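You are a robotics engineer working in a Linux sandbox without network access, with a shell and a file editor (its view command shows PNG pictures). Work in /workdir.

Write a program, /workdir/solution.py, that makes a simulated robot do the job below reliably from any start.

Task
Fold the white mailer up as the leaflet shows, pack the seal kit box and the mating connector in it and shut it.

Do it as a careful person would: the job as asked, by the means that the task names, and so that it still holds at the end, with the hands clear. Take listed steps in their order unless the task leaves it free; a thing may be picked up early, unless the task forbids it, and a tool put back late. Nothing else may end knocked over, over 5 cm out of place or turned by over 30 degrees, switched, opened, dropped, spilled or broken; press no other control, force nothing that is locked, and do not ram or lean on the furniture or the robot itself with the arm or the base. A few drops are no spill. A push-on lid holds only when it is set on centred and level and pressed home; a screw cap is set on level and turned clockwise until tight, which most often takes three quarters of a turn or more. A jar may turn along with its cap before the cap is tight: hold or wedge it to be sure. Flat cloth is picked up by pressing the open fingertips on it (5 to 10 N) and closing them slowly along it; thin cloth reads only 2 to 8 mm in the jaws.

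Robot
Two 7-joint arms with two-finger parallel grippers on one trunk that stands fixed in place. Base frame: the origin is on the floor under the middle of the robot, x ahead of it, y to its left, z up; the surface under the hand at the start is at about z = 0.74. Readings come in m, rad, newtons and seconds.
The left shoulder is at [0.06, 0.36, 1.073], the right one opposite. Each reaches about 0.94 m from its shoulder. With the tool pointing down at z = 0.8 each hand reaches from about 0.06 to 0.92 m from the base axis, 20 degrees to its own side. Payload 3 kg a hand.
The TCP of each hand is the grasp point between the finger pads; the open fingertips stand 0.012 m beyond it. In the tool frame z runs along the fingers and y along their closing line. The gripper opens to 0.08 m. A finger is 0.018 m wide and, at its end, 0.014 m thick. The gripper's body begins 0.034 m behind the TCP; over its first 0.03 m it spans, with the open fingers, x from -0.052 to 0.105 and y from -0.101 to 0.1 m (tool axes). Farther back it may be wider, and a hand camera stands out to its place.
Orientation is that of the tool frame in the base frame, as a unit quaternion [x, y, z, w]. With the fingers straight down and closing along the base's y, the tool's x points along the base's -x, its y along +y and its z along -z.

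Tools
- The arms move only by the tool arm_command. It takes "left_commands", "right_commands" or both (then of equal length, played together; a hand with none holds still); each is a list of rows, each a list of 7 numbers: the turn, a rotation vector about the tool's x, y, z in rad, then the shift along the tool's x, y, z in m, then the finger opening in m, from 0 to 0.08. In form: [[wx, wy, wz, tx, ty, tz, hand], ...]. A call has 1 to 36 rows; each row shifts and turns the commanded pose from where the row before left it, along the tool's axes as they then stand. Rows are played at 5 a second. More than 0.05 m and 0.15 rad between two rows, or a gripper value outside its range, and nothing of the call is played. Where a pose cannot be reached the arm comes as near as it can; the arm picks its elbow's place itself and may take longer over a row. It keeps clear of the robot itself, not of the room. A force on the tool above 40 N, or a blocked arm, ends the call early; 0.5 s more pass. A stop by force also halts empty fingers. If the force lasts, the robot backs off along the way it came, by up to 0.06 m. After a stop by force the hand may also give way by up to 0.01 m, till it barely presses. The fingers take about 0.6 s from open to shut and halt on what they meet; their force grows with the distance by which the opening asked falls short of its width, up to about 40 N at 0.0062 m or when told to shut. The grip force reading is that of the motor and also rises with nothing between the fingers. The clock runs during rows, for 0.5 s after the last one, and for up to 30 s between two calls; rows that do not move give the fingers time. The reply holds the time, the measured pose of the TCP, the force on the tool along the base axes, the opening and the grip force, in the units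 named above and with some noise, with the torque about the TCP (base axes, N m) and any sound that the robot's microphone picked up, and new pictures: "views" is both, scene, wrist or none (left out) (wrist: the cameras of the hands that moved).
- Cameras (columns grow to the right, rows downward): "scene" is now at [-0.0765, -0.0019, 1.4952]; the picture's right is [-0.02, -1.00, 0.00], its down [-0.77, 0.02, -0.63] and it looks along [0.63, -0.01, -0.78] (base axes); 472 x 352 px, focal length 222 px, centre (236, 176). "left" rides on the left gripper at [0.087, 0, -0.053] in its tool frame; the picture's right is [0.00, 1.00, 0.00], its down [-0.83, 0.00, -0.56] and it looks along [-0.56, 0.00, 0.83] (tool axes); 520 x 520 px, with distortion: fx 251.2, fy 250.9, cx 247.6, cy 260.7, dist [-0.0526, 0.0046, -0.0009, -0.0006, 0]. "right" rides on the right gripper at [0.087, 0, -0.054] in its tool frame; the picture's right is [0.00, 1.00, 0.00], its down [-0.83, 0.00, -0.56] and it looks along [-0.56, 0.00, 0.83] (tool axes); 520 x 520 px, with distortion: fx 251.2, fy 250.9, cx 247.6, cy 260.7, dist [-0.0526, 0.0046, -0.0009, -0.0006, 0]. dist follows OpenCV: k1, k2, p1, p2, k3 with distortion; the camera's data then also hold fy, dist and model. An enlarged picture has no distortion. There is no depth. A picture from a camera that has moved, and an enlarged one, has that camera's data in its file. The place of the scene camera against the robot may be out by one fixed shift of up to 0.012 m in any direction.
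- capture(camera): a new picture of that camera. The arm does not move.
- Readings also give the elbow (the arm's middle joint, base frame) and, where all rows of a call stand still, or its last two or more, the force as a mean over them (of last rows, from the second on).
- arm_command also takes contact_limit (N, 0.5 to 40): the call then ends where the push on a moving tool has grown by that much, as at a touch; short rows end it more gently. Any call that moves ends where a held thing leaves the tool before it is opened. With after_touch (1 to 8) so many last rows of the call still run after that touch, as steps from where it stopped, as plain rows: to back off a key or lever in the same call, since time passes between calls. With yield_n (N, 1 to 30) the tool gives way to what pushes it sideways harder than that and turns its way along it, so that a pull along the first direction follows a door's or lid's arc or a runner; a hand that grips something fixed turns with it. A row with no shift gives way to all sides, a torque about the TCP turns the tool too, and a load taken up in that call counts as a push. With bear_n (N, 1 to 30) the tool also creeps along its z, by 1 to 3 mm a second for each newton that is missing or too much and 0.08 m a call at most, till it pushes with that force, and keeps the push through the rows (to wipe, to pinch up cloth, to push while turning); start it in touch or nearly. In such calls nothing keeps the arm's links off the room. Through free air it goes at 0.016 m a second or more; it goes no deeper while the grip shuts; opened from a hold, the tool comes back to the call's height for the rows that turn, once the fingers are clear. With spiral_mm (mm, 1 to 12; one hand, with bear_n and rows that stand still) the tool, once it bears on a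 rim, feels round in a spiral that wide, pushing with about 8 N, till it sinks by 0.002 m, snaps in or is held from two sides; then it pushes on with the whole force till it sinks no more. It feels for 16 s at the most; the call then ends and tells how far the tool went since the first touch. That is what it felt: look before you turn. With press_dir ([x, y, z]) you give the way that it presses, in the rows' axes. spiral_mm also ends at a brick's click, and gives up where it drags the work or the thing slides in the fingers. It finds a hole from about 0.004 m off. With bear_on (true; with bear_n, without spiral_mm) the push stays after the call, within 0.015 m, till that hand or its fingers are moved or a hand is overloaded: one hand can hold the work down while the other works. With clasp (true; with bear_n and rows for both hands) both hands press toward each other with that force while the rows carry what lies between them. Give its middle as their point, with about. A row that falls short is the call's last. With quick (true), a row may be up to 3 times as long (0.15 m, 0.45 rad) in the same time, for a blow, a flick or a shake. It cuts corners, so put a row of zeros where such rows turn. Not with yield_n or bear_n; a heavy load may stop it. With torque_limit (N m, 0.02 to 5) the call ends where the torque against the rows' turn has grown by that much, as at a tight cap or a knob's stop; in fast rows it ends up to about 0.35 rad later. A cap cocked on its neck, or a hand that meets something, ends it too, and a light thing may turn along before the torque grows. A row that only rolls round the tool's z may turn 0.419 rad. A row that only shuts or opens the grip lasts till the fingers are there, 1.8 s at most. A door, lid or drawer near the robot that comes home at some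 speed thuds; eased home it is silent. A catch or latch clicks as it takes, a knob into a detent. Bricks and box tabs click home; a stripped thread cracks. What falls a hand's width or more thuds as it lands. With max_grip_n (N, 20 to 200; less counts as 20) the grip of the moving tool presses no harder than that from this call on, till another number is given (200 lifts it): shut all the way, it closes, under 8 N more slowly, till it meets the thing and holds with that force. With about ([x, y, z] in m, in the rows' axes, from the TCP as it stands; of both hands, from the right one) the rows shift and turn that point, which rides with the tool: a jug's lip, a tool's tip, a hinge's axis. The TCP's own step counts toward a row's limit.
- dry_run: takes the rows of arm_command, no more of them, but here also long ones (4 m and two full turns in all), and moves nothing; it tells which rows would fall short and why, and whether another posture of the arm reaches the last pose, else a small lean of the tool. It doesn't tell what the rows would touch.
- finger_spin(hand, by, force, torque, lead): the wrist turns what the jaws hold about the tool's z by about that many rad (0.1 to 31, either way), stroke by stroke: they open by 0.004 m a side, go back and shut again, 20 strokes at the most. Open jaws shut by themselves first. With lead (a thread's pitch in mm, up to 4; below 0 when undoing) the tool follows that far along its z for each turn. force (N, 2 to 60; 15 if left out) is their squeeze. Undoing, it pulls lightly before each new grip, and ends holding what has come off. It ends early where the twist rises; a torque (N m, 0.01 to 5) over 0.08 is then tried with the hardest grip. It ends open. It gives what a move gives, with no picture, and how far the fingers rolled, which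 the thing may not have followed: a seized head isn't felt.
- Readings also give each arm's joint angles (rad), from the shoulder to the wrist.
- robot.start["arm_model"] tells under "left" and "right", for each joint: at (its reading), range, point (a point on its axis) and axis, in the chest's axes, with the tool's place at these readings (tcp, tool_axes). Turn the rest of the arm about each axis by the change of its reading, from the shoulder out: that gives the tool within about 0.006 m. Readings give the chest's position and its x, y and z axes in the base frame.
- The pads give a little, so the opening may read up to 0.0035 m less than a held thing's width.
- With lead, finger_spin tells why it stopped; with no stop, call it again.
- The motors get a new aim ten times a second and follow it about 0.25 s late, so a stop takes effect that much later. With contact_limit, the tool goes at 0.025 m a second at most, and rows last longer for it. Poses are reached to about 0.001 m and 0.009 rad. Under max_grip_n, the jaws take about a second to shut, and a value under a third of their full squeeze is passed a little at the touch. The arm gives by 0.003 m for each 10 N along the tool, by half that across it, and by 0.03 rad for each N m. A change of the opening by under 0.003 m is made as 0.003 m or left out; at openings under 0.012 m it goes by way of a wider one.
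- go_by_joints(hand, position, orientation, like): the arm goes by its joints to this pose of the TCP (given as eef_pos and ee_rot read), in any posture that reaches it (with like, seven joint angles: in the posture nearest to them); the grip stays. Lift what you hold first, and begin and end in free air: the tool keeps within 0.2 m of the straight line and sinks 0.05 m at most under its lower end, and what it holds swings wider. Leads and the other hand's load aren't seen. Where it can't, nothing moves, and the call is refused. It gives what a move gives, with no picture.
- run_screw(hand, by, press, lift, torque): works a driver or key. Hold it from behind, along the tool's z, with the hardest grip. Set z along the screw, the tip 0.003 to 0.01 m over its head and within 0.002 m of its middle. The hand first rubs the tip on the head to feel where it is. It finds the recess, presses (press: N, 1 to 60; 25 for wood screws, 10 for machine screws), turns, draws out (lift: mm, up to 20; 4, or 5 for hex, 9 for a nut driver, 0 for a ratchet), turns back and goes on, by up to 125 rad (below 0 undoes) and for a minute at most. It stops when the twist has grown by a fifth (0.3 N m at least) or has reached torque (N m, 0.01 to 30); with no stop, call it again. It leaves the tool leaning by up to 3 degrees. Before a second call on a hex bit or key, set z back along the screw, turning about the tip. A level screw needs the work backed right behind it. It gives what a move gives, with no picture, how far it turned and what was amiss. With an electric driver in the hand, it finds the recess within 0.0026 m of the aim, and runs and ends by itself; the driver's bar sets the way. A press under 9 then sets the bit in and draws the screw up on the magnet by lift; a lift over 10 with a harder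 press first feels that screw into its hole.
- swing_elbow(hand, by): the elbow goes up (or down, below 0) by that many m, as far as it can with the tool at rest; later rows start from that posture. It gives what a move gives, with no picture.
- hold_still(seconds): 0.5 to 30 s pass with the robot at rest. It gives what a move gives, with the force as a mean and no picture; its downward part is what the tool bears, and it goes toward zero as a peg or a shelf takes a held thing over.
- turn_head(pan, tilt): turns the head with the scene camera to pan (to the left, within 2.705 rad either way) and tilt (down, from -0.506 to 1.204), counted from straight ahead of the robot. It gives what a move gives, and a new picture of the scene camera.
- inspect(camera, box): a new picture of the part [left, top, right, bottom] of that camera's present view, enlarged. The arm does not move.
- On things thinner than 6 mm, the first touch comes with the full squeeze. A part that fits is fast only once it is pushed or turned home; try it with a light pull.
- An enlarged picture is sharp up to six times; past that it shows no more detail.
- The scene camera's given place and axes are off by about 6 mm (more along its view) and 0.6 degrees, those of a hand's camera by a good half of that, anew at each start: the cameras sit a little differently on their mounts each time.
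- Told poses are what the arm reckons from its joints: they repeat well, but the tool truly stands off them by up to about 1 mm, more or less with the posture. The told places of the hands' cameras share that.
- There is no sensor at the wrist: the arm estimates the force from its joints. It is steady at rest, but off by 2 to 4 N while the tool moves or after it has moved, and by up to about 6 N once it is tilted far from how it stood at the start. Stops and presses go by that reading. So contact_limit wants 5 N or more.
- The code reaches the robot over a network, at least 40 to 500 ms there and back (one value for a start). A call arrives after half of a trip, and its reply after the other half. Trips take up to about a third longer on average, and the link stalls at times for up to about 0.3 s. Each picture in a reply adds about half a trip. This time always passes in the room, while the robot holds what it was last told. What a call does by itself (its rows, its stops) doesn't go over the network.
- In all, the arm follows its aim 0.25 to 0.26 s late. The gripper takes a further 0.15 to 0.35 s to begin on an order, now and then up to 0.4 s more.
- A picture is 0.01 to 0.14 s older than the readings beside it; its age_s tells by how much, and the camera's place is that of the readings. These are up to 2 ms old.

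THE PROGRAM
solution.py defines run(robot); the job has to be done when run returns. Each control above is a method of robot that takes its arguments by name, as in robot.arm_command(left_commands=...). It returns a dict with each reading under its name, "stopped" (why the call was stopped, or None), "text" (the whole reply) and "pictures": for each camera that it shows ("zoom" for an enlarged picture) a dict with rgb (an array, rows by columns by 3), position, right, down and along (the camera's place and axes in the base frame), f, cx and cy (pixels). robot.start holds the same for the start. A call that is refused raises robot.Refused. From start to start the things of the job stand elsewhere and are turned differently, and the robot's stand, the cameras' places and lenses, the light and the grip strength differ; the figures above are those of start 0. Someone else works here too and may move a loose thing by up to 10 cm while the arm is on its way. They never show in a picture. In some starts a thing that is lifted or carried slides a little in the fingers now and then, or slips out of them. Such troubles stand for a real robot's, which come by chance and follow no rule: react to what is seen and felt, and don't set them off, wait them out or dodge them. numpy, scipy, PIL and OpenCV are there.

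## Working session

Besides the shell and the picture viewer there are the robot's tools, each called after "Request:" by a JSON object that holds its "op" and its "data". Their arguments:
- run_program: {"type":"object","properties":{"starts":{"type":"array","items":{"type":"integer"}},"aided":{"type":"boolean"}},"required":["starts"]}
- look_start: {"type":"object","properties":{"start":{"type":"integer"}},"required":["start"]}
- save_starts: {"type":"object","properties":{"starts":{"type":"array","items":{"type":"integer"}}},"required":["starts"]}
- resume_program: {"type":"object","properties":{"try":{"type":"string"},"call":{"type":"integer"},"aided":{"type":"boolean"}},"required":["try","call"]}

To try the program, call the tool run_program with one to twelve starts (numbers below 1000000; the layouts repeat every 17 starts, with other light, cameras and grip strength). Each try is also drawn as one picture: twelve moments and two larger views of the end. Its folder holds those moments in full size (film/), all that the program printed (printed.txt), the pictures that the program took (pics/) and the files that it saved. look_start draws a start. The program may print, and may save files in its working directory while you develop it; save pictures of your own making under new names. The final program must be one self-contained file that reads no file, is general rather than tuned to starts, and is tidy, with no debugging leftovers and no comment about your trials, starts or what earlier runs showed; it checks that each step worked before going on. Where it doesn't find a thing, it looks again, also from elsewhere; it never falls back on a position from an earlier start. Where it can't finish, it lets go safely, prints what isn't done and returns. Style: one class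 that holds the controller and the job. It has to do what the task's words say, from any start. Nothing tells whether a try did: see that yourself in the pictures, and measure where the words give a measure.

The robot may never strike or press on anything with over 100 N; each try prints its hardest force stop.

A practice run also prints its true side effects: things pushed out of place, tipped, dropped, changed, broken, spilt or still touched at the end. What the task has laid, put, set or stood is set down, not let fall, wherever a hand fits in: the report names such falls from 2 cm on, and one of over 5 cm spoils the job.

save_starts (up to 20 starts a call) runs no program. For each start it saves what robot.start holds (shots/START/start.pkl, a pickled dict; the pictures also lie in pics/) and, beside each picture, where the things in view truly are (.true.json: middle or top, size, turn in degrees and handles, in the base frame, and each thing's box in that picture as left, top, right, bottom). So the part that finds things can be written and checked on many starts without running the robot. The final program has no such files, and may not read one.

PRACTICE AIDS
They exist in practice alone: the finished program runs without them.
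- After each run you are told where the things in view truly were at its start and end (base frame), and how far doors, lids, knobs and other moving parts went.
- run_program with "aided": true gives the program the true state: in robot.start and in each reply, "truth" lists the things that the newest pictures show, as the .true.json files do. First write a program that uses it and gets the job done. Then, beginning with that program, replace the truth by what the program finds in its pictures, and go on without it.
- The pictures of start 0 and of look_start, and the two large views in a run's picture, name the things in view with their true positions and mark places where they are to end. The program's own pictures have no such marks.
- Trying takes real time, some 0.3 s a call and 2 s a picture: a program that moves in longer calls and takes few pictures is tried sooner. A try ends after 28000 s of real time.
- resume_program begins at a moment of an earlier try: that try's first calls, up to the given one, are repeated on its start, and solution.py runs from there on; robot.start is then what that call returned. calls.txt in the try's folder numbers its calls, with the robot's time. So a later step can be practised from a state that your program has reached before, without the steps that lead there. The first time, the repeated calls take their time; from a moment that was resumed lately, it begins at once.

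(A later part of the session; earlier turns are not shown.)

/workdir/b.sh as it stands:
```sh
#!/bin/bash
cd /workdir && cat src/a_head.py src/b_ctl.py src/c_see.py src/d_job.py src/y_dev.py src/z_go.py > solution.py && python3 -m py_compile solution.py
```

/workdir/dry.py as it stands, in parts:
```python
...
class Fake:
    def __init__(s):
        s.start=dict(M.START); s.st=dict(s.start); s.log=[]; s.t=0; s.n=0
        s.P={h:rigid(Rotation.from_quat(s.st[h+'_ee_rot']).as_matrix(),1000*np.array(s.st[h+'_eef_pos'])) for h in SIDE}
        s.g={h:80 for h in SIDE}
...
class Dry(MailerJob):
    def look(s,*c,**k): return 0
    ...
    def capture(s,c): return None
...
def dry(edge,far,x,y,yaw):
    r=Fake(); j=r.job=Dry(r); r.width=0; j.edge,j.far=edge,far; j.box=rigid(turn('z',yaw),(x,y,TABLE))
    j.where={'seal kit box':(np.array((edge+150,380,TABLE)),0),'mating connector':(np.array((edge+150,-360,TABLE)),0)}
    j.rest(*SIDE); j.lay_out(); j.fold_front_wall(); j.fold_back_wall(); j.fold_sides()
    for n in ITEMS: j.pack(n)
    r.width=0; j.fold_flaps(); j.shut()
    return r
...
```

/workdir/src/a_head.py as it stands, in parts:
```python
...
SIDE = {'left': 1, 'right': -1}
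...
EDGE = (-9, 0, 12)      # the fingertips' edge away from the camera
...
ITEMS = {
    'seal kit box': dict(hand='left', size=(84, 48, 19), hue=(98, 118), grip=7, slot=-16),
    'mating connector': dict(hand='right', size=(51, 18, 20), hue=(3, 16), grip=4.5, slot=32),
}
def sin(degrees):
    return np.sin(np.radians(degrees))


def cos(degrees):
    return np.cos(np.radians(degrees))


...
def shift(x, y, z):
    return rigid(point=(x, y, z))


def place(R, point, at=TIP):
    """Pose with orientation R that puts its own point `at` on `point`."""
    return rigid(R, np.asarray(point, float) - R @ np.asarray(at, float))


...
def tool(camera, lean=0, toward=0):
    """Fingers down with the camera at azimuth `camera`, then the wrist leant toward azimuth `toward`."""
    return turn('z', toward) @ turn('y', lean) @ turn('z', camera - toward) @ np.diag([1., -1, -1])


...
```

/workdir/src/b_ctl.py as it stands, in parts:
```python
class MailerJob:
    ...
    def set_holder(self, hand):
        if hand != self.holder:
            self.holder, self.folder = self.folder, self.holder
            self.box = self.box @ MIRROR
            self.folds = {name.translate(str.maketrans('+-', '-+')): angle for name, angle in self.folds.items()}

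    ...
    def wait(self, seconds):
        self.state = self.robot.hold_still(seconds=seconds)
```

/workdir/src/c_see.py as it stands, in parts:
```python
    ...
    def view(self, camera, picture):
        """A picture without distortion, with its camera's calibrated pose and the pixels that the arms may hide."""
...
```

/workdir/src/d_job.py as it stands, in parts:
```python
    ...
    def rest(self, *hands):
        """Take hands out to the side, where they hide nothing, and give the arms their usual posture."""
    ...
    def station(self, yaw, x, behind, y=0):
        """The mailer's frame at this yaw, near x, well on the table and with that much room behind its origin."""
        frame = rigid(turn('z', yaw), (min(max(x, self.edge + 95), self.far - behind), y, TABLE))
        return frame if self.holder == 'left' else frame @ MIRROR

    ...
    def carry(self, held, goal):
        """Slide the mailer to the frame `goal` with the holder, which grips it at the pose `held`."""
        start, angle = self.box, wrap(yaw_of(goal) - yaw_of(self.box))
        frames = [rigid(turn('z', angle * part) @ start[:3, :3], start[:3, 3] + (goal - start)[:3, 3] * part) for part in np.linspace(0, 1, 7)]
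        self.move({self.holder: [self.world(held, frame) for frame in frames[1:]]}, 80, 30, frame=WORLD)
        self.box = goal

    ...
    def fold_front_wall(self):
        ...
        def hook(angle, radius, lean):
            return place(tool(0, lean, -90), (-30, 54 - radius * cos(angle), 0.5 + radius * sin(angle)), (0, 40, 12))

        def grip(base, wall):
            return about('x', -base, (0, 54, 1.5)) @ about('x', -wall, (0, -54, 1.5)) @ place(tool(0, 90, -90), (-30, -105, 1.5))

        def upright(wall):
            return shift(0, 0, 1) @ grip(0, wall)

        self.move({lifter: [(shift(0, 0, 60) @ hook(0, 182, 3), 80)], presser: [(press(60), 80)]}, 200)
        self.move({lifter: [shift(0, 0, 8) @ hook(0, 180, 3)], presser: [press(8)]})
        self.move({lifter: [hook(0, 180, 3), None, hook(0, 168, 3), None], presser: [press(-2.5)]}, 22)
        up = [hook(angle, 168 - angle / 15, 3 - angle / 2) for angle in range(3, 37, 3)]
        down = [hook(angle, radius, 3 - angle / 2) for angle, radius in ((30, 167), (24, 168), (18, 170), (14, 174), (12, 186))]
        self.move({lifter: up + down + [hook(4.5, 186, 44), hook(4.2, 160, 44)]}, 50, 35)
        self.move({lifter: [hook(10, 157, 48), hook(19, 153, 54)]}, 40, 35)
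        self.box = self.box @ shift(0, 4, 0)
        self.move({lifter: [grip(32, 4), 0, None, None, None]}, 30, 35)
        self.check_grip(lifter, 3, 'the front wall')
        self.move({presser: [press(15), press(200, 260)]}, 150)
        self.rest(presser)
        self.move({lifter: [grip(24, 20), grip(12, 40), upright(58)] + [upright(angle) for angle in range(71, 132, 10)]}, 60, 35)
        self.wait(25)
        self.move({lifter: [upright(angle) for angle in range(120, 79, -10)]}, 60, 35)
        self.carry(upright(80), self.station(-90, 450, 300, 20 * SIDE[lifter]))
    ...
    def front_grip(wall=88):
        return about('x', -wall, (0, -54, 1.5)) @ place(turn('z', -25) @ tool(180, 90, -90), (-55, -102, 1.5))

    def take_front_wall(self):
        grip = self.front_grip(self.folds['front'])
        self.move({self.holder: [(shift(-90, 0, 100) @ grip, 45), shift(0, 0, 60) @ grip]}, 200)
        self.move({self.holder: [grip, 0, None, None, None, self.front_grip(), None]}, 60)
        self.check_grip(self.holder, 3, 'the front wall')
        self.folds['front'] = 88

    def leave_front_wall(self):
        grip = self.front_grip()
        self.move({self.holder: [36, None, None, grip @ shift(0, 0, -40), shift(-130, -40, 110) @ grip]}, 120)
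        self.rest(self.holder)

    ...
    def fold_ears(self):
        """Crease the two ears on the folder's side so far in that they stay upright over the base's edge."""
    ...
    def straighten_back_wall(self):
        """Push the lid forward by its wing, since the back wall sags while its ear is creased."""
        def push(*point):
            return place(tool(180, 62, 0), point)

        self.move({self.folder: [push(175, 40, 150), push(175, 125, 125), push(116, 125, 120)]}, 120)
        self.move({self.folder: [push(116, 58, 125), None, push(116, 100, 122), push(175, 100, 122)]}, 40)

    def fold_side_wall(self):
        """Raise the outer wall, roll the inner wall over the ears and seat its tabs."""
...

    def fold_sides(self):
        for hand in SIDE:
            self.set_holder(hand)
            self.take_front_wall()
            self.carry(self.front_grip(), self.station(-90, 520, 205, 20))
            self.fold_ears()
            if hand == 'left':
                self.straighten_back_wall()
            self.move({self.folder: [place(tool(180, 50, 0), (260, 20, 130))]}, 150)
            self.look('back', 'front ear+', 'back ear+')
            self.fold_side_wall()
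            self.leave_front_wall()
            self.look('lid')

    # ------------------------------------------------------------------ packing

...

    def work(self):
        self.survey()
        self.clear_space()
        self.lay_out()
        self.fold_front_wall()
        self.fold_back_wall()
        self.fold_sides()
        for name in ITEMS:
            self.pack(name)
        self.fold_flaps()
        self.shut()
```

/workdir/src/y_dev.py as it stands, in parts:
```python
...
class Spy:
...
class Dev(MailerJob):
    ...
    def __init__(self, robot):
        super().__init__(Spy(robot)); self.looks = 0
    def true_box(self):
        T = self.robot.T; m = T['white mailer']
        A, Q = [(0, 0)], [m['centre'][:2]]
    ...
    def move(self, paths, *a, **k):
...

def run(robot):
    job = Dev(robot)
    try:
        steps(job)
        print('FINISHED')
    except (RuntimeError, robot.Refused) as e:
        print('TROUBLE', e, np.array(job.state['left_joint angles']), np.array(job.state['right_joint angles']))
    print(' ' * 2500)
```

```bash
cd /workdir && grep -v '^\s*$' runs/055_start12/printed.txt | cut -c1-200 | awk '/VARIANT/{print;k=0;next}{k++; if(k>=2&&k<=4)print}' | sed 's/g=[0-9.]* //g; s/q6=[0-9.-]*//g'
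```

```text
  rest: extra calls 1 [array([ 0.1, -0.1, -0.2,  2.6,  0.7,  0.9, -0.6]), array([ 0.2, -0.1, -0.3,  2.6,  0.6,  0.9, -0.6])]
  #4 [78] steps:1078 l: e=[0 0 0] F=[0 2 3] z=62.5  r: e=[ 0 -1  0] F=[ 0 -2  0] z=66.7  |  off(0.1,-0.2,-0.3)
VARIANT -2.5 169 0.5 3 50
  #6 [80] steps:1083 l: e=[1 0 1] F=[-1  2  2] z=3.6  r: e=[-1 -1  5] F=[ 0 -1 12] z=9.6  |  off(0.0,0.0,0.0)
  #7 [82] steps:1084 l: e=[ 1 -2  0] F=[-1 -4  3] z=3.5  |  off(0.1,1.9,0.3)
  #8 [83] steps:1085 l: e=[ 0 -2  0] F=[ 0 -4  1] z=26.5  | bw=7 fw=3 off(-0.1,2.7,0.5) tilt=8
VARIANT -2.5 169 -1 1 50
  #12 [88] steps:1083 l: e=[0 0 2] F=[1 0 9] z=2.5  r: e=[ 0 -1  5] F=[-1 -2 11] z=9.3  |  off(0.0,-0.0,0.0)
  #13 [90] steps:1084 l: e=[-1 -2  2] F=[ 2 -6  8] z=2.5  |  off(-0.4,1.3,-0.5)
  #14 [91] steps:1085 l: e=[ 1 -1 -1] F=[ 0 -3  1] z=22.1  | bw=7 off(0.7,3.1,0.3) tilt=7
VARIANT -6 167 0.5 3 50
  #18 [96] steps:1083 l: e=[1 0 1] F=[-1  3  2] z=3.7  r: e=[-2 -1  9] F=[ 1  0 19] z=9.5  |  off(-0.0,0.0,0.0)
  #19 [98] steps:1084 l: e=[ 0 -3  0] F=[-1 -7  2] z=3.0  |  off(-0.1,2.0,-0.0)
  #20 [99] steps:1085 l: e=[ 1 -3  0] F=[-1 -8  3] z=25.8  | bw=8 fw=3 off(0.2,3.7,-0.1) tilt=8
VARIANT -6 167 -1 1 50
  #24 [104] steps:1083 l: e=[0 1 2] F=[1 3 5] z=2.6  r: e=[-2 -1  9] F=[ 0 -1 19] z=9.3  |  off(-0.0,0.0,0.0)
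  #25 [106] steps:1084 l: e=[ 0 -4  2] F=[  2 -12  10] z=2.3  |  off(-0.4,1.7,-0.1)
  #26 [108] steps:1085 l: e=[ 1 -3 -2] F=[ 0 -7  1] z=21.4  | bw=7 fw=3 off(0.5,3.7,0.5) tilt=7
VARIANT -6 167 0 3 15
  #30 [113] steps:1083 l: e=[1 0 1] F=[-1  1  6] z=3.2  r: e=[-2 -1  9] F=[ 0 -2 19] z=9.4  |  off(0.0,0.0,-0.0)
  #31 [114] steps:1084 l: e=[ 1 -4  0] F=[ -1 -12   6] z=2.8  |  off(0.1,1.0,-0.0)
  #32 [117] steps:1085 l: e=[ 1 -3 -2] F=[ 0 -6  0] z=23.8  | bw=7 fw=3 off(0.3,4.0,-0.0) tilt=7
VARIANT -6 165 1 3 50
  #36 [122] steps:1083 l: e=[0 0 0] F=[1 2 0] z=3.3  r: e=[-2 -2  9] F=[-1 -1 19] z=9.3  |  off(0.0,-0.0,-0.0)
  #37 [124] steps:1084 l: e=[ 1 -4 -1] F=[ 0 -7  2] z=3.0  |  off(-0.0,3.1,0.3)
  #38 [125] steps:1085 l: e=[ 1 -3 -1] F=[-1 -6  2] z=24.7  | bw=7 fw=3 off(-0.4,5.4,0.4) tilt=8
VARIANT -6 165 0 3 50
  #42 [131] steps:1083 l: e=[ 0 -1  1] F=[0 0 4] z=3.2  r: e=[-3 -1  9] F=[ 0  0 20] z=9.6  |  off(0.0,0.0,-0.0)
  #43 [132] steps:1084 l: e=[ 0 -6  0] F=[  1 -12   6] z=2.6  |  off(0.1,1.1,-0.3)
  #44 [134] steps:1085 l: e=[ 0 -4 -2] F=[-1 -7  1] z=23.1  | bw=7 fw=3 off(0.4,4.7,-0.1) tilt=7
```

```bash
cd /workdir && cat > src/z_go.py <<'E'
def steps(j):
    j.rest(*SIDE); j.capture('scene'); j.set_holder('left')
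    def press(height, y=108):
        return place(tool(-90, 47, 90), (-30, y, height), EDGE)
    def hook(angle, radius, lean, z=0):
        return place(tool(0, lean, -90), (-30, 54 - radius * cos(angle), z + 0.5 + radius * sin(angle)), (0, 40, 12))
    j.box = j.true_box() @ shift(0.7, 1.4, 0)
    j.move({'left': [(shift(0, 0, 60) @ hook(0, 182, 3), 80)], 'right': [(press(60), 80)]}, 200)
    j.move({'left': [shift(0, 0, 8) @ hook(0, 180, 3)], 'right': [press(8)]})
    j.move({'left': [hook(0, 180, 3), None, hook(0, 168, 3), None], 'right': [press(-2.5)]}, 22)
    for k in (0, 12, 24):
        j.move({'left': [hook(angle, 168 - angle / 15, 3 - angle / 2) for angle in range(k + 3, k + 13, 3)]}, 50, 35)
    j.move({'left': [hook(angle, radius, 3 - angle / 2) for angle, radius in ((30, 167), (24, 168), (18, 170), (14, 174), (12, 186))]}, 50, 35)
    j.wait(3)
    j.move({'left': [None]})
E
./b.sh; ls runs/053_start12/film; tail -8 runs/053_start12/calls.txt
```

```text
00_0s.png
01_5s.png
02_13s.png
03_19s.png
04_29s.png
05_35s.png
06_46s.png
07_53s.png
08_69s.png
09_75s.png
10_91s.png
11_91s.png
38 71.0 s go_by_joints
39 71.2 s inspect
40 74.9 s arm_command
41 76.2 s arm_command
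42 78.5 s arm_command
43 85.7 s arm_command
44 87.8 s arm_command
45 90.8 s arm_command
```

Request:
{"op": "resume_program", "data": {"try": "053_start12", "call": 38, "aided": true}}

```text
start 12: the program ran to its end; ended at 93 s after 12 calls; force stops 0; side effects: spares box back is still touched; picture: runs/056_start12/film.png
truly, at the start (base frame, m): white mailer middle [0.43, -0.058, 0.741], turned -157.0 degrees; seal kit box middle [0.468, 0.414, 0.749], turned -141.0 degrees; white mailer inside top [0.432, -0.062, 0.743], turned -157.0 degrees; mating connector middle [0.389, -0.343, 0.75], turned 89.0 degrees; white mailer left lid wing middle [0.591, -0.176, 0.741], turned to 0.0 degrees (shut 90.0, open 0.0); white mailer tuck flap middle [0.53, -0.29, 0.741], turned to -0.0 degrees (shut 90.0, open 0.0); white mailer lid middle [0.498, -0.216, 0.741], turned to -0.0 degrees (shut 90.0, open 0.0); white mailer left front ear middle [0.497, 0.063, 0.741], turned to -0.0 degrees (shut 90.0, open 0.0); white mailer left back ear middle [0.564, -0.094, 0.741], turned to 0.0 degrees (shut 90.0, open 0.0); white mailer left inner wall middle [0.607, 0.018, 0.741], turned to 0.0 degrees (shut 90.0, open 0.0); white mailer back wall middle [0.465, -0.138, 0.741], turned to -0.0 degrees (shut 90.0, open 0.0); white mailer left wall top middle [0.575, 0.004, 0.741], turned to 0.0 degrees (shut 90.0, open 0.0); white mailer right lid wing middle [0.406, -0.256, 0.741], turned to 0.0 degrees (shut 90.0, open 0.0); white mailer left outer wall middle [0.542, -0.011, 0.741], turned to -0.0 degrees (shut 90.0, open 0.0); white mailer front wall middle [0.396, 0.021, 0.741], turned to 0.0 degrees (shut 90.0, open 0.0); white mailer right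 back ear middle [0.364, -0.18, 0.741], turned to 0.0 degrees (shut 90.0, open 0.0)
truly, at the end (base frame, m): white mailer middle [0.47, 0.077, 0.746], turned -177.0 degrees; seal kit box middle [0.468, 0.414, 0.749], turned -141.0 degrees; white mailer inside top [0.47, 0.073, 0.747], turned -177.0 degrees; mating connector middle [0.495, -0.425, 0.75], turned 88.0 degrees; white mailer back wall middle [0.475, -0.009, 0.742], turned to 4.5 degrees (shut 90.0, open 0.0); white mailer front wall middle [0.465, 0.163, 0.753], turned to 0.1 degrees (shut 90.0, open 0.0); white mailer lid middle [0.48, -0.094, 0.742], turned to 0.5 degrees (shut 90.0, open 0.0); white mailer left back ear middle [0.584, -0.001, 0.742], turned to 0.0 degrees (shut 90.0, open 0.0); white mailer left front ear middle [0.574, 0.168, 0.753], turned to 0.0 degrees (shut 90.0, open 0.0); white mailer left lid wing middle [0.581, -0.088, 0.742], turned to 0.1 degrees (shut 90.0, open 0.0); white mailer left outer wall middle [0.591, 0.084, 0.746], turned to 0.1 degrees (shut 90.0, open 0.0); white mailer right back ear middle [0.366, -0.014, 0.742], turned to 0.1 degrees (shut 90.0, open 0.0); white mailer right front ear middle [0.357, 0.156, 0.753], turned to 0.0 degrees (shut 90.0, open 0.0); white mailer right lid wing middle [0.379, -0.099, 0.742], turned to 0.0 degrees (shut 90.0, open 0.0); white mailer tuck flap middle [0.484, -0.175, 0.742], turned to 0.0 degrees (shut 90.0, open 0.0); white mailer left wall top middle [0.627, 0.086, 0.746], turned to -0.0 degrees (shut 90.0, open 0.0)
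truly, parts that move: white mailer left lid wing turns from 90 (shut) to 0 (open) degrees: 0 at the start, 0 to 0.1 on the way, 0.1 at the end; white mailer tuck flap turns from 90 (shut) to 0 (open) degrees: -0 at the start, -0 to -0 on the way, 0 at the end; white mailer lid turns from 90 (shut) to 0 (open) degrees: -0 at the start, -0 to 0.6 on the way, 0.5 at the end; white mailer left front ear turns from 90 (shut) to 0 (open) degrees: -0 at the start, -0 to -0 on the way, 0 at the end; white mailer left back ear turns from 90 (shut) to 0 (open) degrees: 0 at the start, 0 to 0 on the way, 0 at the end; white mailer left inner wall turns from 90 (shut) to 0 (open) degrees: 0 at the start, 0 to 0 on the way, -0 at the end; white mailer back wall turns from 90 (shut) to 0 (open) degrees: -0 at the start, -0 to 19.7 on the way, 4.5 at the end; white mailer left wall top turns from 90 (shut) to 0 (open) degrees: 0 at the start, 0 to 0 on the way, -0 at the end
```

```bash
cd /workdir && grep -v '^\s*$' runs/056_start12/printed.txt | cut -c1-200 | sed 's/g=[0-9.]* //g; s/q6=[0-9.-]*//g'; grep -n "PAD" dev/core.py dev/steps.py | head -3
```

```text
  #1 [72] rest:523 l: e=[1 0 0] F=[ 0 -1  1] z=200.1  r: e=[0 0 0] F=[1 2 0] z=200.2  |  off(-80.9,83.8,-176.5)
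  rest: extra calls 1 [array([ 0.1, -0.1, -0.2,  2.6,  0.7,  0.9, -0.6]), array([ 0.2, -0.1, -0.3,  2.6,  0.6,  0.9, -0.6])]
  #4 [78] steps:1078 l: e=[ 0 -1  0] F=[0 2 2] z=62.2  r: e=[ 0 -1  0] F=[-1 -2  0] z=66.7  |  off(-0.6,-1.6,-0.3)
  #5 [79] steps:1079 l: e=[0 0 1] F=[-1  0  2] z=11.2  r: e=[0 0 0] F=[ 0 -1  0] z=14.8  |  off(-0.6,-1.6,-0.3)
  #6 [81] steps:1080 l: e=[ 0 -2  1] F=[ 1 -5  3] z=3.2  r: e=[-1 -1  5] F=[ 0 -1 12] z=9.5  |  off(-1.4,2.4,-0.3)
  #7 [83] steps:1082 l: e=[ 0 -1  0] F=[ 2 -4  1] z=33.0  | bw=10 fw=4 off(-1.0,4.5,-0.0) tilt=10
  #8 [84] steps:1082 l: e=[ 0 -2  0] F=[-1 -5  1] z=61.8  | bw=20 fw=7 off(-1.0,7.7,-0.1) tilt=20
  #9 [86] steps:1082 l: e=[0 0 0] F=[-1  0  2] z=87.8  | bw=4 off(-1.2,5.1,-0.4) tilt=5
  #10 [89] steps:1083 l: e=[0 0 0] F=[1 1 3] z=37.2  | bw=4 off(-1.2,5.1,-0.4) tilt=5
  #12 [93] steps:1085 l: e=[0 0 0] F=[1 1 3] z=37.2  | bw=4 off(-1.2,5.1,-0.4) tilt=5
FINISHED
dev/steps.py:6:PAD = (0, 40, 12)       # the tip of one pad with the jaws wide open
dev/steps.py:46:            return place(tool(0, lean, -90), (x, 54 - radius * cos(angle), 0.5 + radius * sin(angle)), PAD)
```

```bash
cd /workdir && python3 - <<'E'
p='src/d_job.py'; s=open(p).read()
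old=s[s.index("        self.move({lifter: [hook(0, 180, 3), None, hook(0, 168, 3), None]"):s.index("        self.move({lifter: [hook(10, 157, 48)")]
new='''        self.move({lifter: [hook(0, 180, 3), None], presser: [press(-7.5)]}, 22)
        self.move({lifter: [hook(0, 166, 3)]}, 20)
        up = [hook(angle, 166 - angle / 12, 3 - angle / 2) for angle in range(3, 37, 3)]
        self.move({lifter: up}, 50, 35)
        down = [hook(angle, radius, 3 - angle / 2) for angle, radius in ((30, 164), (24, 165), (18, 167), (14, 172), (12, 186))]
        self.move({lifter: down + [hook(4.5, 186, 44), hook(4.2, 158, 44)]}, 50, 35)
'''
s=s.replace(old,new).replace("hook(10, 157, 48), hook(19, 153, 54)","hook(10, 155, 48), hook(19, 151, 54)").replace("self.box @ shift(0, 4, 0)","self.box @ shift(0, 5.5, 0)")
s=s.replace("54 - radius * cos(angle), 0.5 + radius * sin(angle)), (0, 40, 12))","54 - radius * cos(angle), radius * sin(angle)), (0, 40, 12))")
s=s.replace("hook(4.5, 186, 44), hook(4.2, 158, 44)","hook(4.2, 186, 44), hook(4.2, 158, 44)")
old=s[s.index("    def fold_sides(self):"):s.index("    # ------------------------------------------------------------------ packing")]
new='''    def fold_side(self, holder):
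        self.set_holder(holder)
        self.take_front_wall()
        self.carry(self.front_grip(), self.station(-90, 520, 205, 20))
        self.fold_ears()
        if holder == 'left':
            self.straighten_back_wall()
        self.move({self.folder: [place(tool(180, 50, 0), (260, 20, 130))]}, 150)
        self.look('back', 'front ear+', 'back ear+')
        self.fold_side_wall()
        self.leave_front_wall()
        self.look('lid')

'''
s=s.replace(old,new)
old=s[s.index("    def work(self):"):]
new='''    def plan(self):
        return [(self.survey,), (self.clear_space,), (self.lay_out,), (self.fold_front_wall,), (self.fold_back_wall,),
                (self.fold_side, 'left'), (self.fold_side, 'right'), *[(self.pack, name) for name in ITEMS], (self.fold_flaps,), (self.shut,)]
'''
s=s.replace(old,new); open(p,'w').write(s)
p='src/y_dev.py'; s=open(p).read()
s=s.replace('''def run(robot):''','''    KEEP = ('box', 'folds', 'edge', 'far', 'holder', 'folder', 'mount', 'aim', 'roll', 'gap')
    def play(self, first=0, last=99, saved=None):
        import base64
        if saved:
            d = pickle.loads(base64.b64decode(saved)); self.robot.n = d.pop('n'); self.robot.start = d.pop('start'); self.__dict__.update(d)
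            self.scene = self.view('scene', self.robot.r.capture(camera='scene')['pictures']['scene']); self.robot.n += 1
        for k, (step, *args) in list(enumerate(self.plan()))[first:last + 1]:
            state = {a: b for a, b in self.state.items() if a not in ('pictures', 'truth', 'arm_model')}
            with open(f'state{k:02d}.pkl', 'wb') as f:
                pickle.dump(dict({a: getattr(self, a) for a in self.KEEP}, state=state, n=self.robot.n, start=dict(arm_model=self.robot.start['arm_model'])), f)
            print(f'STEP {k} {step.__name__} {args} call {self.robot.n} t={self.state["time_s"]:.0f}')
            self.do(step, *args)
    def do(self, step, *args):
        step(*args)

def run(robot):''').replace("        super().__init__(Spy(robot)); self.looks = 0","""        self.looks = 0
        if 'left_ee_rot' not in robot.start: robot.start.update({h + k: v for h in SIDE for k, v in (('_ee_rot', (0, 1, 0, 0)), ('_eef_pos', (0, 0, 0)), ('_opening', 0))})
        super().__init__(Spy(robot))""").replace("\n\n    KEEP","\n    KEEP")
open(p,'w').write(s)
E
cat > res.py <<'E'
"""res.py RUN_DIR STEP [LAST]: make z_go.py resume at that step."""
import sys, pickle, base64, glob, numpy as np
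d=glob.glob(f'runs/{sys.argv[1]}*')[0]; k=int(sys.argv[2]); last=int(sys.argv[3]) if len(sys.argv)>3 else 99
raw=open(f'{d}/state{k:02d}.pkl','rb').read()
open('src/z_go.py','w').write(f"def steps(j):\n    j.play({k}, {last}, {base64.b64encode(raw).decode()!r})\n")
print(d, 'call', pickle.loads(raw)['n'])
E
cat > lg.sh <<'E'
#!/bin/bash
# lg.sh RUN [from-step [to-step]]: compact log
for d in runs/$1*; do echo "== $d"; grep -v '^\s*$' $d/printed.txt | awk -v a=${2:-0} -v b=${3:-99} '/^STEP/{k=$2} (k>=a&&k<=b)||/TROUBLE|FINISHED/' | grep -v ' rest:[0-9]* .*[^!][^!]$' | sed -E 's/ q6=[0-9.]+//g; s/\[ +/[/g; s/  +/ /g; s/-0\.0/0/g; s/array//g' | cut -c1-${W:-230}; done
E
cat > sm.sh <<'E'
#!/bin/bash
# sm.sh RUN: looks and troubles only
for d in runs/$1*; do echo "== $d"; grep -E '^(#.*look|TROUBLE|FINISHED|table|RETRY|Not done|Done)|!!|FAILED' $d/printed.txt | grep -v 'clicks home' | sed -E 's/ q6=[0-9.]+//g; s/\[ +/[/g; s/  +/ /g; s/-0\.0/0/g; s/array//g; s/\{.scene.*//' | cut -c1-${W:-200}; done
E
chmod +x lg.sh sm.sh; printf 'def steps(j):\n    j.play()\n' > src/z_go.py; ./b.sh; sed -i 's/j.fold_sides()/j.fold_side("left"); j.fold_side("right")/' dry.py; timeout 500 python3 dry.py
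```

```text
(230, 700, 390, -50, -113) time 526 calls 137
  rest                   {'low': 0.0, 'leaf': 33.0, 'hh': 144.0, 'ik': 0.0, 'q6': 9.0, 'q4': 0.0}
  lay_out                {'low': 163.0, 'leaf': 106.0, 'hh': 115.0, 'ik': 0.0, 'q6': -0.01, 'q4': 2.71}
  lift                   {'low': 0.0, 'leaf': 116.0, 'hh': 115.0, 'ik': 0.0, 'q6': 0.09, 'q4': 2.53}
  fold_front_wall        {'low': 311.0, 'leaf': 124.0, 'hh': 4.0, 'ik': 0.0, 'q6': 0.13, 'q4': 2.73}
  carry                  {'low': 0.0, 'leaf': 37.0, 'hh': 274.0, 'ik': 0.0, 'q6': -0.01, 'q4': 2.74}
  fold_back_wall         {'low': 313.0, 'leaf': 22.0, 'hh': 171.0, 'ik': 0.0, 'q6': 0.34, 'q4': 2.79}
  take_front_wall        {'low': 0.0, 'leaf': 185.0, 'hh': 303.0, 'ik': 0.0, 'q6': 0.11, 'q4': 3.0}
  fold_ears              {'low': 242.0, 'leaf': 13.0, 'hh': 5.0, 'ik': 0.0, 'q6': -0.58, 'q4': 2.55}
  straighten_back_wall   {'low': 0.0, 'leaf': 18.0, 'hh': 126.0, 'ik': 0.41, 'q6': -0.58, 'q4': 1.99}
  fold_side              {'low': 0.0, 'leaf': 64.0, 'hh': 130.0, 'ik': 0.3, 'q6': -0.58, 'q4': 2.03}
  fold_side_wall         {'low': 358.0, 'leaf': 121.0, 'hh': 17.0, 'ik': 0.32, 'q6': -0.58, 'q4': 2.46}
  leave_front_wall       {'low': 0.0, 'leaf': 188.0, 'hh': 323.0, 'ik': 0.0, 'q6': 0.2, 'q4': 2.85}
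  pick                   {'low': 441.0, 'leaf': 266.0, 'hh': 528.0, 'ik': 0.0, 'q6': -0.06, 'q4': 2.98}
  hand_views             {'low': 0.0, 'leaf': 310.0, 'hh': 530.0, 'ik': 0.0, 'q6': 0.25, 'q4': 3.0}
  pack                   {'low': 0.0, 'leaf': 205.0, 'hh': 208.0, 'ik': 0.0, 'q6': 0.06, 'q4': 2.89}
  put                    {'low': 78.0, 'leaf': 180.0, 'hh': 198.0, 'ik': 0.0, 'q6': 0.21, 'q4': 2.65}
  fold_tuck              {'low': 0.0, 'leaf': 92.0, 'hh': 61.0, 'ik': 0.0, 'q6': 0.51, 'q4': 2.54}
  fold_wing              {'low': 0.0, 'leaf': 32.0, 'hh': 15.0, 'ik': 0.0, 'q6': 0.79, 'q4': 2.51}
  fold_flaps             {'low': 0.0, 'leaf': 19.0, 'hh': 297.0, 'ik': 0.0, 'q6': 0.21, 'q4': 2.76}
  shut                   {'low': 152.0, 'leaf': 119.0, 'hh': 29.0, 'ik': 0.0, 'q6': 0.44, 'q4': 2.58}
(480, 970, 650, -100, 45) time 524 calls 137
  rest                   {'low': 0.0, 'leaf': 261.0, 'hh': 151.0, 'ik': 0.0, 'q6': 9.0, 'q4': 0.0}
  lay_out                {'low': 168.0, 'leaf': 224.0, 'hh': 118.0, 'ik': 0.0, 'q6': 0.23, 'q4': 2.56}
  lift                   {'low': 124.0, 'leaf': 272.0, 'hh': 119.0, 'ik': 0.0, 'q6': 0.26, 'q4': 2.33}
  fold_front_wall        {'low': 308.0, 'leaf': 270.0, 'hh': 4.0, 'ik': 0.0, 'q6': 0.29, 'q4': 2.57}
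  carry                  {'low': 0.0, 'leaf': 246.0, 'hh': 247.0, 'ik': 0.0, 'q6': 0.2, 'q4': 2.33}
  fold_back_wall         {'low': 313.0, 'leaf': 117.0, 'hh': 171.0, 'ik': 0.0, 'q6': 0.42, 'q4': 2.55}
  take_front_wall        {'low': 0.0, 'leaf': 375.0, 'hh': 298.0, 'ik': 0.0, 'q6': 0.07, 'q4': 2.62}
  fold_ears              {'low': 249.0, 'leaf': 204.0, 'hh': 11.0, 'ik': 0.0, 'q6': -0.37, 'q4': 2.53}
  straighten_back_wall   {'low': 0.0, 'leaf': 207.0, 'hh': 135.0, 'ik': 0.0, 'q6': 0.66, 'q4': 2.25}
  fold_side              {'low': 0.0, 'leaf': 276.0, 'hh': 143.0, 'ik': 0.0, 'q6': 0.67, 'q4': 2.3}
  fold_side_wall         {'low': 353.0, 'leaf': 311.0, 'hh': 17.0, 'ik': 0.0, 'q6': 0.27, 'q4': 2.37}
  leave_front_wall       {'low': 0.0, 'leaf': 378.0, 'hh': 323.0, 'ik': 0.0, 'q6': 0.27, 'q4': 2.58}
  pick                   {'low': 434.0, 'leaf': 306.0, 'hh': 528.0, 'ik': 0.0, 'q6': 0.41, 'q4': 2.38}
  hand_views             {'low': 0.0, 'leaf': 330.0, 'hh': 540.0, 'ik': 0.0, 'q6': 0.55, 'q4': 2.18}
  pack                   {'low': 0.0, 'leaf': 337.0, 'hh': 234.0, 'ik': 0.0, 'q6': 0.33, 'q4': 2.4}
  put                    {'low': 78.0, 'leaf': 370.0, 'hh': 198.0, 'ik': 0.0, 'q6': 0.35, 'q4': 2.39}
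  fold_tuck              {'low': 0.0, 'leaf': 289.0, 'hh': 60.0, 'ik': 0.0, 'q6': 0.6, 'q4': 2.54}
  fold_wing              {'low': 0.0, 'leaf': 222.0, 'hh': 9.0, 'ik': 0.0, 'q6': 0.83, 'q4': 2.53}
  fold_flaps             {'low': 0.0, 'leaf': 220.0, 'hh': 299.0, 'ik': 0.0, 'q6': 0.18, 'q4': 2.62}
  shut                   {'low': 162.0, 'leaf': 324.0, 'hh': 27.0, 'ik': 0.0, 'q6': 0.53, 'q4': 2.57}
```

Request:
{"op": "run_program", "data": {"starts": [3,4,7,12], "aided": true}}

```text
start 3: the program ran to its end; ended at 238 s after 78 calls; force stops 0; side effects: spares box front is still touched; spares box right back ear is still touched; picture: runs/057_start3/film.png
truly, at the start (base frame, m): white mailer middle [0.384, -0.004, 0.741], turned -117.0 degrees; seal kit box middle [0.323, 0.259, 0.749], turned 40.0 degrees; white mailer inside top [0.388, -0.006, 0.743], turned -117.0 degrees; mating connector middle [0.584, -0.399, 0.75], turned -115.0 degrees; white mailer left inner wall middle [0.471, 0.168, 0.741], turned to 0.0 degrees (shut 90.0, open 0.0); white mailer left wall top middle [0.455, 0.136, 0.741], turned to 0.0 degrees (shut 90.0, open 0.0); white mailer left outer wall middle [0.439, 0.104, 0.741], turned to -0.0 degrees (shut 90.0, open 0.0); white mailer left back ear middle [0.509, 0.055, 0.741], turned to 0.0 degrees (shut 90.0, open 0.0); white mailer right lid wing middle [0.492, -0.171, 0.741], turned to 0.0 degrees (shut 90.0, open 0.0); white mailer left front ear middle [0.357, 0.132, 0.741], turned to -0.0 degrees (shut 90.0, open 0.0); white mailer tuck flap middle [0.61, -0.118, 0.741], turned to -0.0 degrees (shut 90.0, open 0.0); white mailer lid middle [0.537, -0.081, 0.741], turned to -0.0 degrees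 (shut 90.0, open 0.0); white mailer right back ear middle [0.411, -0.139, 0.741], turned to 0.0 degrees (shut 90.0, open 0.0); white mailer left lid wing middle [0.583, 0.009, 0.741], turned to 0.0 degrees (shut 90.0, open 0.0); mailer leaflet middle [0.83, -0.123, 0.873], turned -103.0 degrees; white mailer back wall middle [0.462, -0.043, 0.741], turned to -0.0 degrees (shut 90.0, open 0.0)
truly, at the end (base frame, m): white mailer middle [0.492, 0.021, 0.742], turned -90.0 degrees; seal kit box middle [0.495, 0.422, 0.749], turned 0.0 degrees; white mailer inside top [0.496, 0.021, 0.743], turned -90.0 degrees; white mailer right back ear middle [0.533, -0.068, 0.778], turned to 79.7 degrees (shut 90.0, open 0.0); white mailer right outer wall middle [0.492, -0.1, 0.742], turned to 0.0 degrees (shut 90.0, open 0.0); white mailer left front ear middle [0.436, 0.13, 0.773], turned to 0.0 degrees (shut 90.0, open 0.0); white mailer front wall middle [0.436, 0.021, 0.774], turned to 87.8 degrees (shut 90.0, open 0.0); white mailer right wall top middle [0.492, -0.135, 0.742], turned to 0.6 degrees (shut 90.0, open 0.0); white mailer right front ear middle [0.437, -0.088, 0.773], turned to 0.0 degrees (shut 90.0, open 0.0); white mailer right inner wall middle [0.492, -0.171, 0.742], turned to 0.5 degrees (shut 90.0, open 0.0); white mailer right lid wing middle [0.58, -0.079, 0.854], turned to 1.2 degrees (shut 90.0, open 0.0); white mailer left outer wall middle [0.491, 0.142, 0.742], turned to 0.4 degrees (shut 90.0, open 0.0); white mailer back wall middle [0.555, 0.022, 0.773], turned to 73.1 degrees (shut 90.0, open 0.0); white mailer left wall top middle [0.491, 0.178, 0.742], turned to -0.3 degrees (shut 90.0, open 0.0); white mailer left back ear middle [0.555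, 0.13, 0.771], turned to -1.2 degrees (shut 90.0, open 0.0); white mailer lid middle [0.58, 0.022, 0.854], turned to 0.3 degrees (shut 90.0, open 0.0)
truly, parts that move: white mailer left inner wall turns from 90 (shut) to 0 (open) degrees: 0 at the start, 0 to 2.6 on the way, 0.3 at the end; white mailer left wall top turns from 90 (shut) to 0 (open) degrees: 0 at the start, -0.4 to 2.5 on the way, -0.3 at the end; white mailer left outer wall turns from 90 (shut) to 0 (open) degrees: -0 at the start, -0 to 2.3 on the way, 0.4 at the end; white mailer left back ear turns from 90 (shut) to 0 (open) degrees: 0 at the start, -5.3 to 0.2 on the way, -1.2 at the end; white mailer right lid wing turns from 90 (shut) to 0 (open) degrees: 0 at the start, 0 to 8.8 on the way, 1.2 at the end; white mailer left front ear turns from 90 (shut) to 0 (open) degrees: -0 at the start, -0 to -0 on the way, 0 at the end; white mailer tuck flap turns from 90 (shut) to 0 (open) degrees: -0 at the start, -0 to 1.8 on the way, 1.5 at the end; white mailer lid turns from 90 (shut) to 0 (open) degrees: -0 at the start, -1.1 to 14.5 on the way, 0.3 at the end

start 4: the program ran to its end; ended at 387 s after 120 calls; force stops 0; side effects: spares box front is still touched; spares box left back ear is still touched; picture: runs/057_start4/film.png
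truly, at the start (base frame, m): white mailer middle [0.644, -0.057, 0.741], turned -144.0 degrees; seal kit box middle [0.654, 0.279, 0.749], turned 156.0 degrees; white mailer inside top [0.646, -0.06, 0.743], turned -144.0 degrees; mating connector middle [0.588, -0.332, 0.75], turned 102.0 degrees; white mailer right inner wall middle [0.488, -0.169, 0.741], turned to 0.0 degrees (shut 90.0, open 0.0); white mailer right wall top middle [0.517, -0.149, 0.741], turned to 0.0 degrees (shut 90.0, open 0.0); white mailer right back ear middle [0.605, -0.189, 0.741], turned to 0.0 degrees (shut 90.0, open 0.0); white mailer right outer wall middle [0.546, -0.128, 0.741], turned to -0.0 degrees (shut 90.0, open 0.0); white mailer right lid wing middle [0.662, -0.255, 0.741], turned to 0.0 degrees (shut 90.0, open 0.0); white mailer left front ear middle [0.682, 0.076, 0.741], turned to -0.0 degrees (shut 90.0, open 0.0); white mailer right front ear middle [0.506, -0.051, 0.741], turned to -0.0 degrees (shut 90.0, open 0.0); white mailer front wall middle [0.593, 0.013, 0.741], turned to 0.0 degrees (shut 90.0, open 0.0); white mailer back wall middle [0.695, -0.127, 0.741], turned to -0.0 degrees (shut 90.0, open 0.0); white mailer lid middle [0.744, -0.196, 0.741], turned to -0.0 degrees (shut 90.0, open 0.0); white mailer left outer wall middle [0.742, 0.014, 0.741], turned to -0.0 degrees (shut 90.0, open 0.0); white mailer left wall top middle [0.771, 0.035, 0.741], turned to 0.0 degrees (shut 90.0, open 0.0)
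truly, at the end (base frame, m): white mailer middle [0.577, 0.019, 0.742], turned -91.0 degrees; seal kit box middle [0.58, 0.422, 0.749], turned -180.0 degrees; white mailer inside top [0.581, 0.019, 0.743], turned -91.0 degrees; mating connector middle [0.581, -0.418, 0.75], turned 90.0 degrees; white mailer left back ear middle [0.617, 0.085, 0.773], turned to 141.4 degrees (shut 90.0, open 0.0); white mailer right inner wall middle [0.575, -0.062, 0.775], turned to 91.3 degrees (shut 90.0, open 0.0); white mailer front wall middle [0.522, 0.02, 0.774], turned to 88.6 degrees (shut 90.0, open 0.0); white mailer right wall top middle [0.575, -0.066, 0.807], turned to 88.0 degrees (shut 90.0, open 0.0); white mailer right outer wall middle [0.575, -0.069, 0.774], turned to 89.6 degrees (shut 90.0, open 0.0); white mailer left outer wall middle [0.579, 0.14, 0.742], turned to 0.3 degrees (shut 90.0, open 0.0); white mailer back wall middle [0.631, 0.018, 0.774], turned to 89.3 degrees (shut 90.0, open 0.0); white mailer left front ear middle [0.524, 0.129, 0.773], turned to 0.0 degrees (shut 90.0, open 0.0); white mailer left lid wing middle [0.631, 0.119, 0.859], turned to 8.8 degrees (shut 90.0, open 0.0); white mailer left wall top middle [0.579, 0.176, 0.742], turned to 1.2 degrees (shut 90.0, open 0.0); white mailer lid middle [0.633, 0.018, 0.859], turned to -1.3 degrees (shut 90.0, open 0.0); white mailer left inner wall middle [0.58, 0.211, 0.743], turned to 0.2 degrees (shut 90.0, open 0.0)
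truly, parts that move: white mailer right inner wall turns from 90 (shut) to 0 (open) degrees: 0 at the start, 0 to 119.7 on the way, 91.3 at the end; white mailer right wall top turns from 90 (shut) to 0 (open) degrees: 0 at the start, 0 to 89.1 on the way, 88 at the end; white mailer right back ear turns from 90 (shut) to 0 (open) degrees: 0 at the start, -1.3 to 147 on the way, 89.5 at the end; white mailer right outer wall turns from 90 (shut) to 0 (open) degrees: -0 at the start, -0 to 90.4 on the way, 89.6 at the end; white mailer right lid wing turns from 90 (shut) to 0 (open) degrees: 0 at the start, 0 to 9.3 on the way, 1.4 at the end; white mailer left front ear turns from 90 (shut) to 0 (open) degrees: -0 at the start, -0 to -0 on the way, 0 at the end; white mailer right front ear turns from 90 (shut) to 0 (open) degrees: -0 at the start, -0 to 152.4 on the way, 89.5 at the end; white mailer front wall turns from 90 (shut) to 0 (open) degrees: 0 at the start, 0 to 129.6 on the way, 88.6 at the end

start 7: the program ran to its end; ended at 263 s after 90 calls; force stops 0; side effects: spares box front is still touched; spares box right back ear is still touched; picture: runs/057_start7/film.png
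truly, at the start (base frame, m): white mailer middle [0.514, -0.011, 0.741], turned 47.0 degrees; seal kit box middle [0.442, 0.327, 0.749], turned -87.0 degrees; white mailer inside top [0.511, -0.008, 0.743], turned 47.0 degrees; mating connector middle [0.481, -0.26, 0.75], turned 85.0 degrees; white mailer right lid wing middle [0.458, 0.18, 0.741], turned to 0.0 degrees (shut 90.0, open 0.0); white mailer right back ear middle [0.526, 0.127, 0.741], turned to 0.0 degrees (shut 90.0, open 0.0); white mailer right inner wall middle [0.646, 0.13, 0.741], turned to 0.0 degrees (shut 90.0, open 0.0); white mailer right wall top middle [0.621, 0.104, 0.741], turned to 0.0 degrees (shut 90.0, open 0.0); white mailer right outer wall middle [0.597, 0.078, 0.741], turned to -0.0 degrees (shut 90.0, open 0.0); white mailer left front ear middle [0.502, -0.148, 0.741], turned to -0.0 degrees (shut 90.0, open 0.0); white mailer front wall middle [0.577, -0.069, 0.741], turned to 0.0 degrees (shut 90.0, open 0.0); white mailer lid middle [0.389, 0.107, 0.741], turned to -0.0 degrees (shut 90.0, open 0.0); white mailer back wall middle [0.451, 0.049, 0.741], turned to -0.0 degrees (shut 90.0, open 0.0); white mailer tuck flap middle [0.33, 0.162, 0.741], turned to -0.0 degrees (shut 90.0, open 0.0); white mailer right front ear middle [0.651, 0.011, 0.741], turned to -0.0 degrees (shut 90.0, open 0.0); white mailer left outer wall middle [0.432, -0.099, 0.741], turned to -0.0 degrees (shut 90.0, open 0.0)
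truly, at the end (base frame, m): white mailer middle [0.52, 0.02, 0.742], turned -90.0 degrees; seal kit box middle [0.496, 0.421, 0.749], turned 0.0 degrees; white mailer inside top [0.524, 0.02, 0.743], turned -90.0 degrees; mating connector middle [0.494, -0.405, 0.75], turned 90.0 degrees; white mailer right back ear middle [0.563, -0.054, 0.778], turned to 116.0 degrees (shut 90.0, open 0.0); white mailer left front ear middle [0.465, 0.129, 0.773], turned to 0.0 degrees (shut 90.0, open 0.0); white mailer right outer wall middle [0.521, -0.101, 0.742], turned to 0.0 degrees (shut 90.0, open 0.0); white mailer front wall middle [0.465, 0.02, 0.774], turned to 87.6 degrees (shut 90.0, open 0.0); white mailer right front ear middle [0.466, -0.089, 0.773], turned to 0.0 degrees (shut 90.0, open 0.0); white mailer right wall top middle [0.521, -0.137, 0.742], turned to 0.9 degrees (shut 90.0, open 0.0); white mailer back wall middle [0.584, 0.02, 0.773], turned to 73.4 degrees (shut 90.0, open 0.0); white mailer right lid wing middle [0.608, -0.081, 0.854], turned to 1.4 degrees (shut 90.0, open 0.0); white mailer left outer wall middle [0.52, 0.141, 0.742], turned to 0.5 degrees (shut 90.0, open 0.0); white mailer right inner wall middle [0.521, -0.172, 0.743], turned to 0.5 degrees (shut 90.0, open 0.0); white mailer left wall top middle [0.52, 0.177, 0.742], turned to 0.3 degrees (shut 90.0, open 0.0); white mailer lid middle [0.608, 0.02, 0.854], turned to 0.3 degrees (shut 90.0, open 0.0)
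truly, parts that move: white mailer right lid wing turns from 90 (shut) to 0 (open) degrees: 0 at the start, 0 to 1.4 on the way, 1.4 at the end; white mailer right back ear turns from 90 (shut) to 0 (open) degrees: 0 at the start, -5.1 to 116.1 on the way, 116 at the end; white mailer right inner wall turns from 90 (shut) to 0 (open) degrees: 0 at the start, 0 to 2.6 on the way, 0.5 at the end; white mailer right wall top turns from 90 (shut) to 0 (open) degrees: 0 at the start, -0.3 to 2.5 on the way, 0.9 at the end; white mailer right outer wall turns from 90 (shut) to 0 (open) degrees: -0 at the start, -0 to 2.4 on the way, 0 at the end; white mailer left front ear turns from 90 (shut) to 0 (open) degrees: -0 at the start, -0 to -0 on the way, 0 at the end; white mailer front wall turns from 90 (shut) to 0 (open) degrees: 0 at the start, 0 to 130.4 on the way, 87.6 at the end; white mailer lid turns from 90 (shut) to 0 (open) degrees: -0 at the start, -0.6 to 14.4 on the way, 0.3 at the end

start 12: the program ran to its end; ended at 231 s after 71 calls; force stops 0; side effects: spares box front is still touched; spares box right back ear is still touched; picture: runs/057_start12/film.png
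truly, at the start (base frame, m): white mailer middle [0.43, -0.058, 0.741], turned -157.0 degrees; seal kit box middle [0.468, 0.414, 0.749], turned -141.0 degrees; white mailer inside top [0.432, -0.062, 0.743], turned -157.0 degrees; mating connector middle [0.389, -0.343, 0.75], turned 89.0 degrees; white mailer left lid wing middle [0.591, -0.176, 0.741], turned to 0.0 degrees (shut 90.0, open 0.0); white mailer tuck flap middle [0.53, -0.29, 0.741], turned to -0.0 degrees (shut 90.0, open 0.0); white mailer lid middle [0.498, -0.216, 0.741], turned to -0.0 degrees (shut 90.0, open 0.0); white mailer left front ear middle [0.497, 0.063, 0.741], turned to -0.0 degrees (shut 90.0, open 0.0); white mailer left back ear middle [0.564, -0.094, 0.741], turned to 0.0 degrees (shut 90.0, open 0.0); white mailer left inner wall middle [0.607, 0.018, 0.741], turned to 0.0 degrees (shut 90.0, open 0.0); white mailer back wall middle [0.465, -0.138, 0.741], turned to -0.0 degrees (shut 90.0, open 0.0); white mailer left wall top middle [0.575, 0.004, 0.741], turned to 0.0 degrees (shut 90.0, open 0.0); white mailer right lid wing middle [0.406, -0.256, 0.741], turned to 0.0 degrees (shut 90.0, open 0.0); white mailer left outer wall middle [0.542, -0.011, 0.741], turned to -0.0 degrees (shut 90.0, open 0.0); white mailer front wall middle [0.396, 0.021, 0.741], turned to 0.0 degrees (shut 90.0, open 0.0); white mailer right back ear middle [0.364, -0.18, 0.741], turned to 0.0 degrees (shut 90.0, open 0.0)
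truly, at the end (base frame, m): white mailer middle [0.52, 0.022, 0.742], turned -90.0 degrees; seal kit box middle [0.468, 0.414, 0.749], turned -141.0 degrees; white mailer inside top [0.524, 0.022, 0.743], turned -90.0 degrees; mating connector middle [0.496, -0.426, 0.75], turned 91.0 degrees; white mailer right back ear middle [0.563, -0.065, 0.779], turned to 84.1 degrees (shut 90.0, open 0.0); white mailer right outer wall middle [0.521, -0.099, 0.742], turned to 0.1 degrees (shut 90.0, open 0.0); white mailer left front ear middle [0.465, 0.131, 0.773], turned to 0.0 degrees (shut 90.0, open 0.0); white mailer front wall middle [0.465, 0.022, 0.774], turned to 87.8 degrees (shut 90.0, open 0.0); white mailer right wall top middle [0.521, -0.135, 0.742], turned to 0.3 degrees (shut 90.0, open 0.0); white mailer right front ear middle [0.465, -0.087, 0.773], turned to 0.0 degrees (shut 90.0, open 0.0); white mailer right inner wall middle [0.521, -0.17, 0.742], turned to 0.3 degrees (shut 90.0, open 0.0); white mailer right lid wing middle [0.615, -0.079, 0.852], turned to 0.8 degrees (shut 90.0, open 0.0); white mailer left outer wall middle [0.52, 0.143, 0.742], turned to 0.3 degrees (shut 90.0, open 0.0); white mailer back wall middle [0.586, 0.022, 0.772], turned to 69.8 degrees (shut 90.0, open 0.0); white mailer left wall top middle [0.52, 0.179, 0.742], turned to -0.3 degrees (shut 90.0, open 0.0); white mailer left back ear middle [0.585, 0.131, 0.77], turned to -1.3 degrees (shut 90.0, open 0.0)
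truly, parts that move: white mailer left lid wing turns from 90 (shut) to 0 (open) degrees: 0 at the start, 0 to 0.1 on the way, 0.1 at the end; white mailer tuck flap turns from 90 (shut) to 0 (open) degrees: -0 at the start, -0 to 1.7 on the way, 1.5 at the end; white mailer lid turns from 90 (shut) to 0 (open) degrees: -0 at the start, -0.6 to 14.4 on the way, -0.4 at the end; white mailer left front ear turns from 90 (shut) to 0 (open) degrees: -0 at the start, -0 to -0 on the way, 0 at the end; white mailer left back ear turns from 90 (shut) to 0 (open) degrees: 0 at the start, -5.1 to 0.1 on the way, -1.3 at the end; white mailer left inner wall turns from 90 (shut) to 0 (open) degrees: 0 at the start, 0 to 0.4 on the way, 0.3 at the end; white mailer back wall turns from 90 (shut) to 0 (open) degrees: -0 at the start, -0 to 138.2 on the way, 69.8 at the end; white mailer left wall top turns from 90 (shut) to 0 (open) degrees: 0 at the start, -0.3 to 1.4 on the way, -0.3 at the end
```

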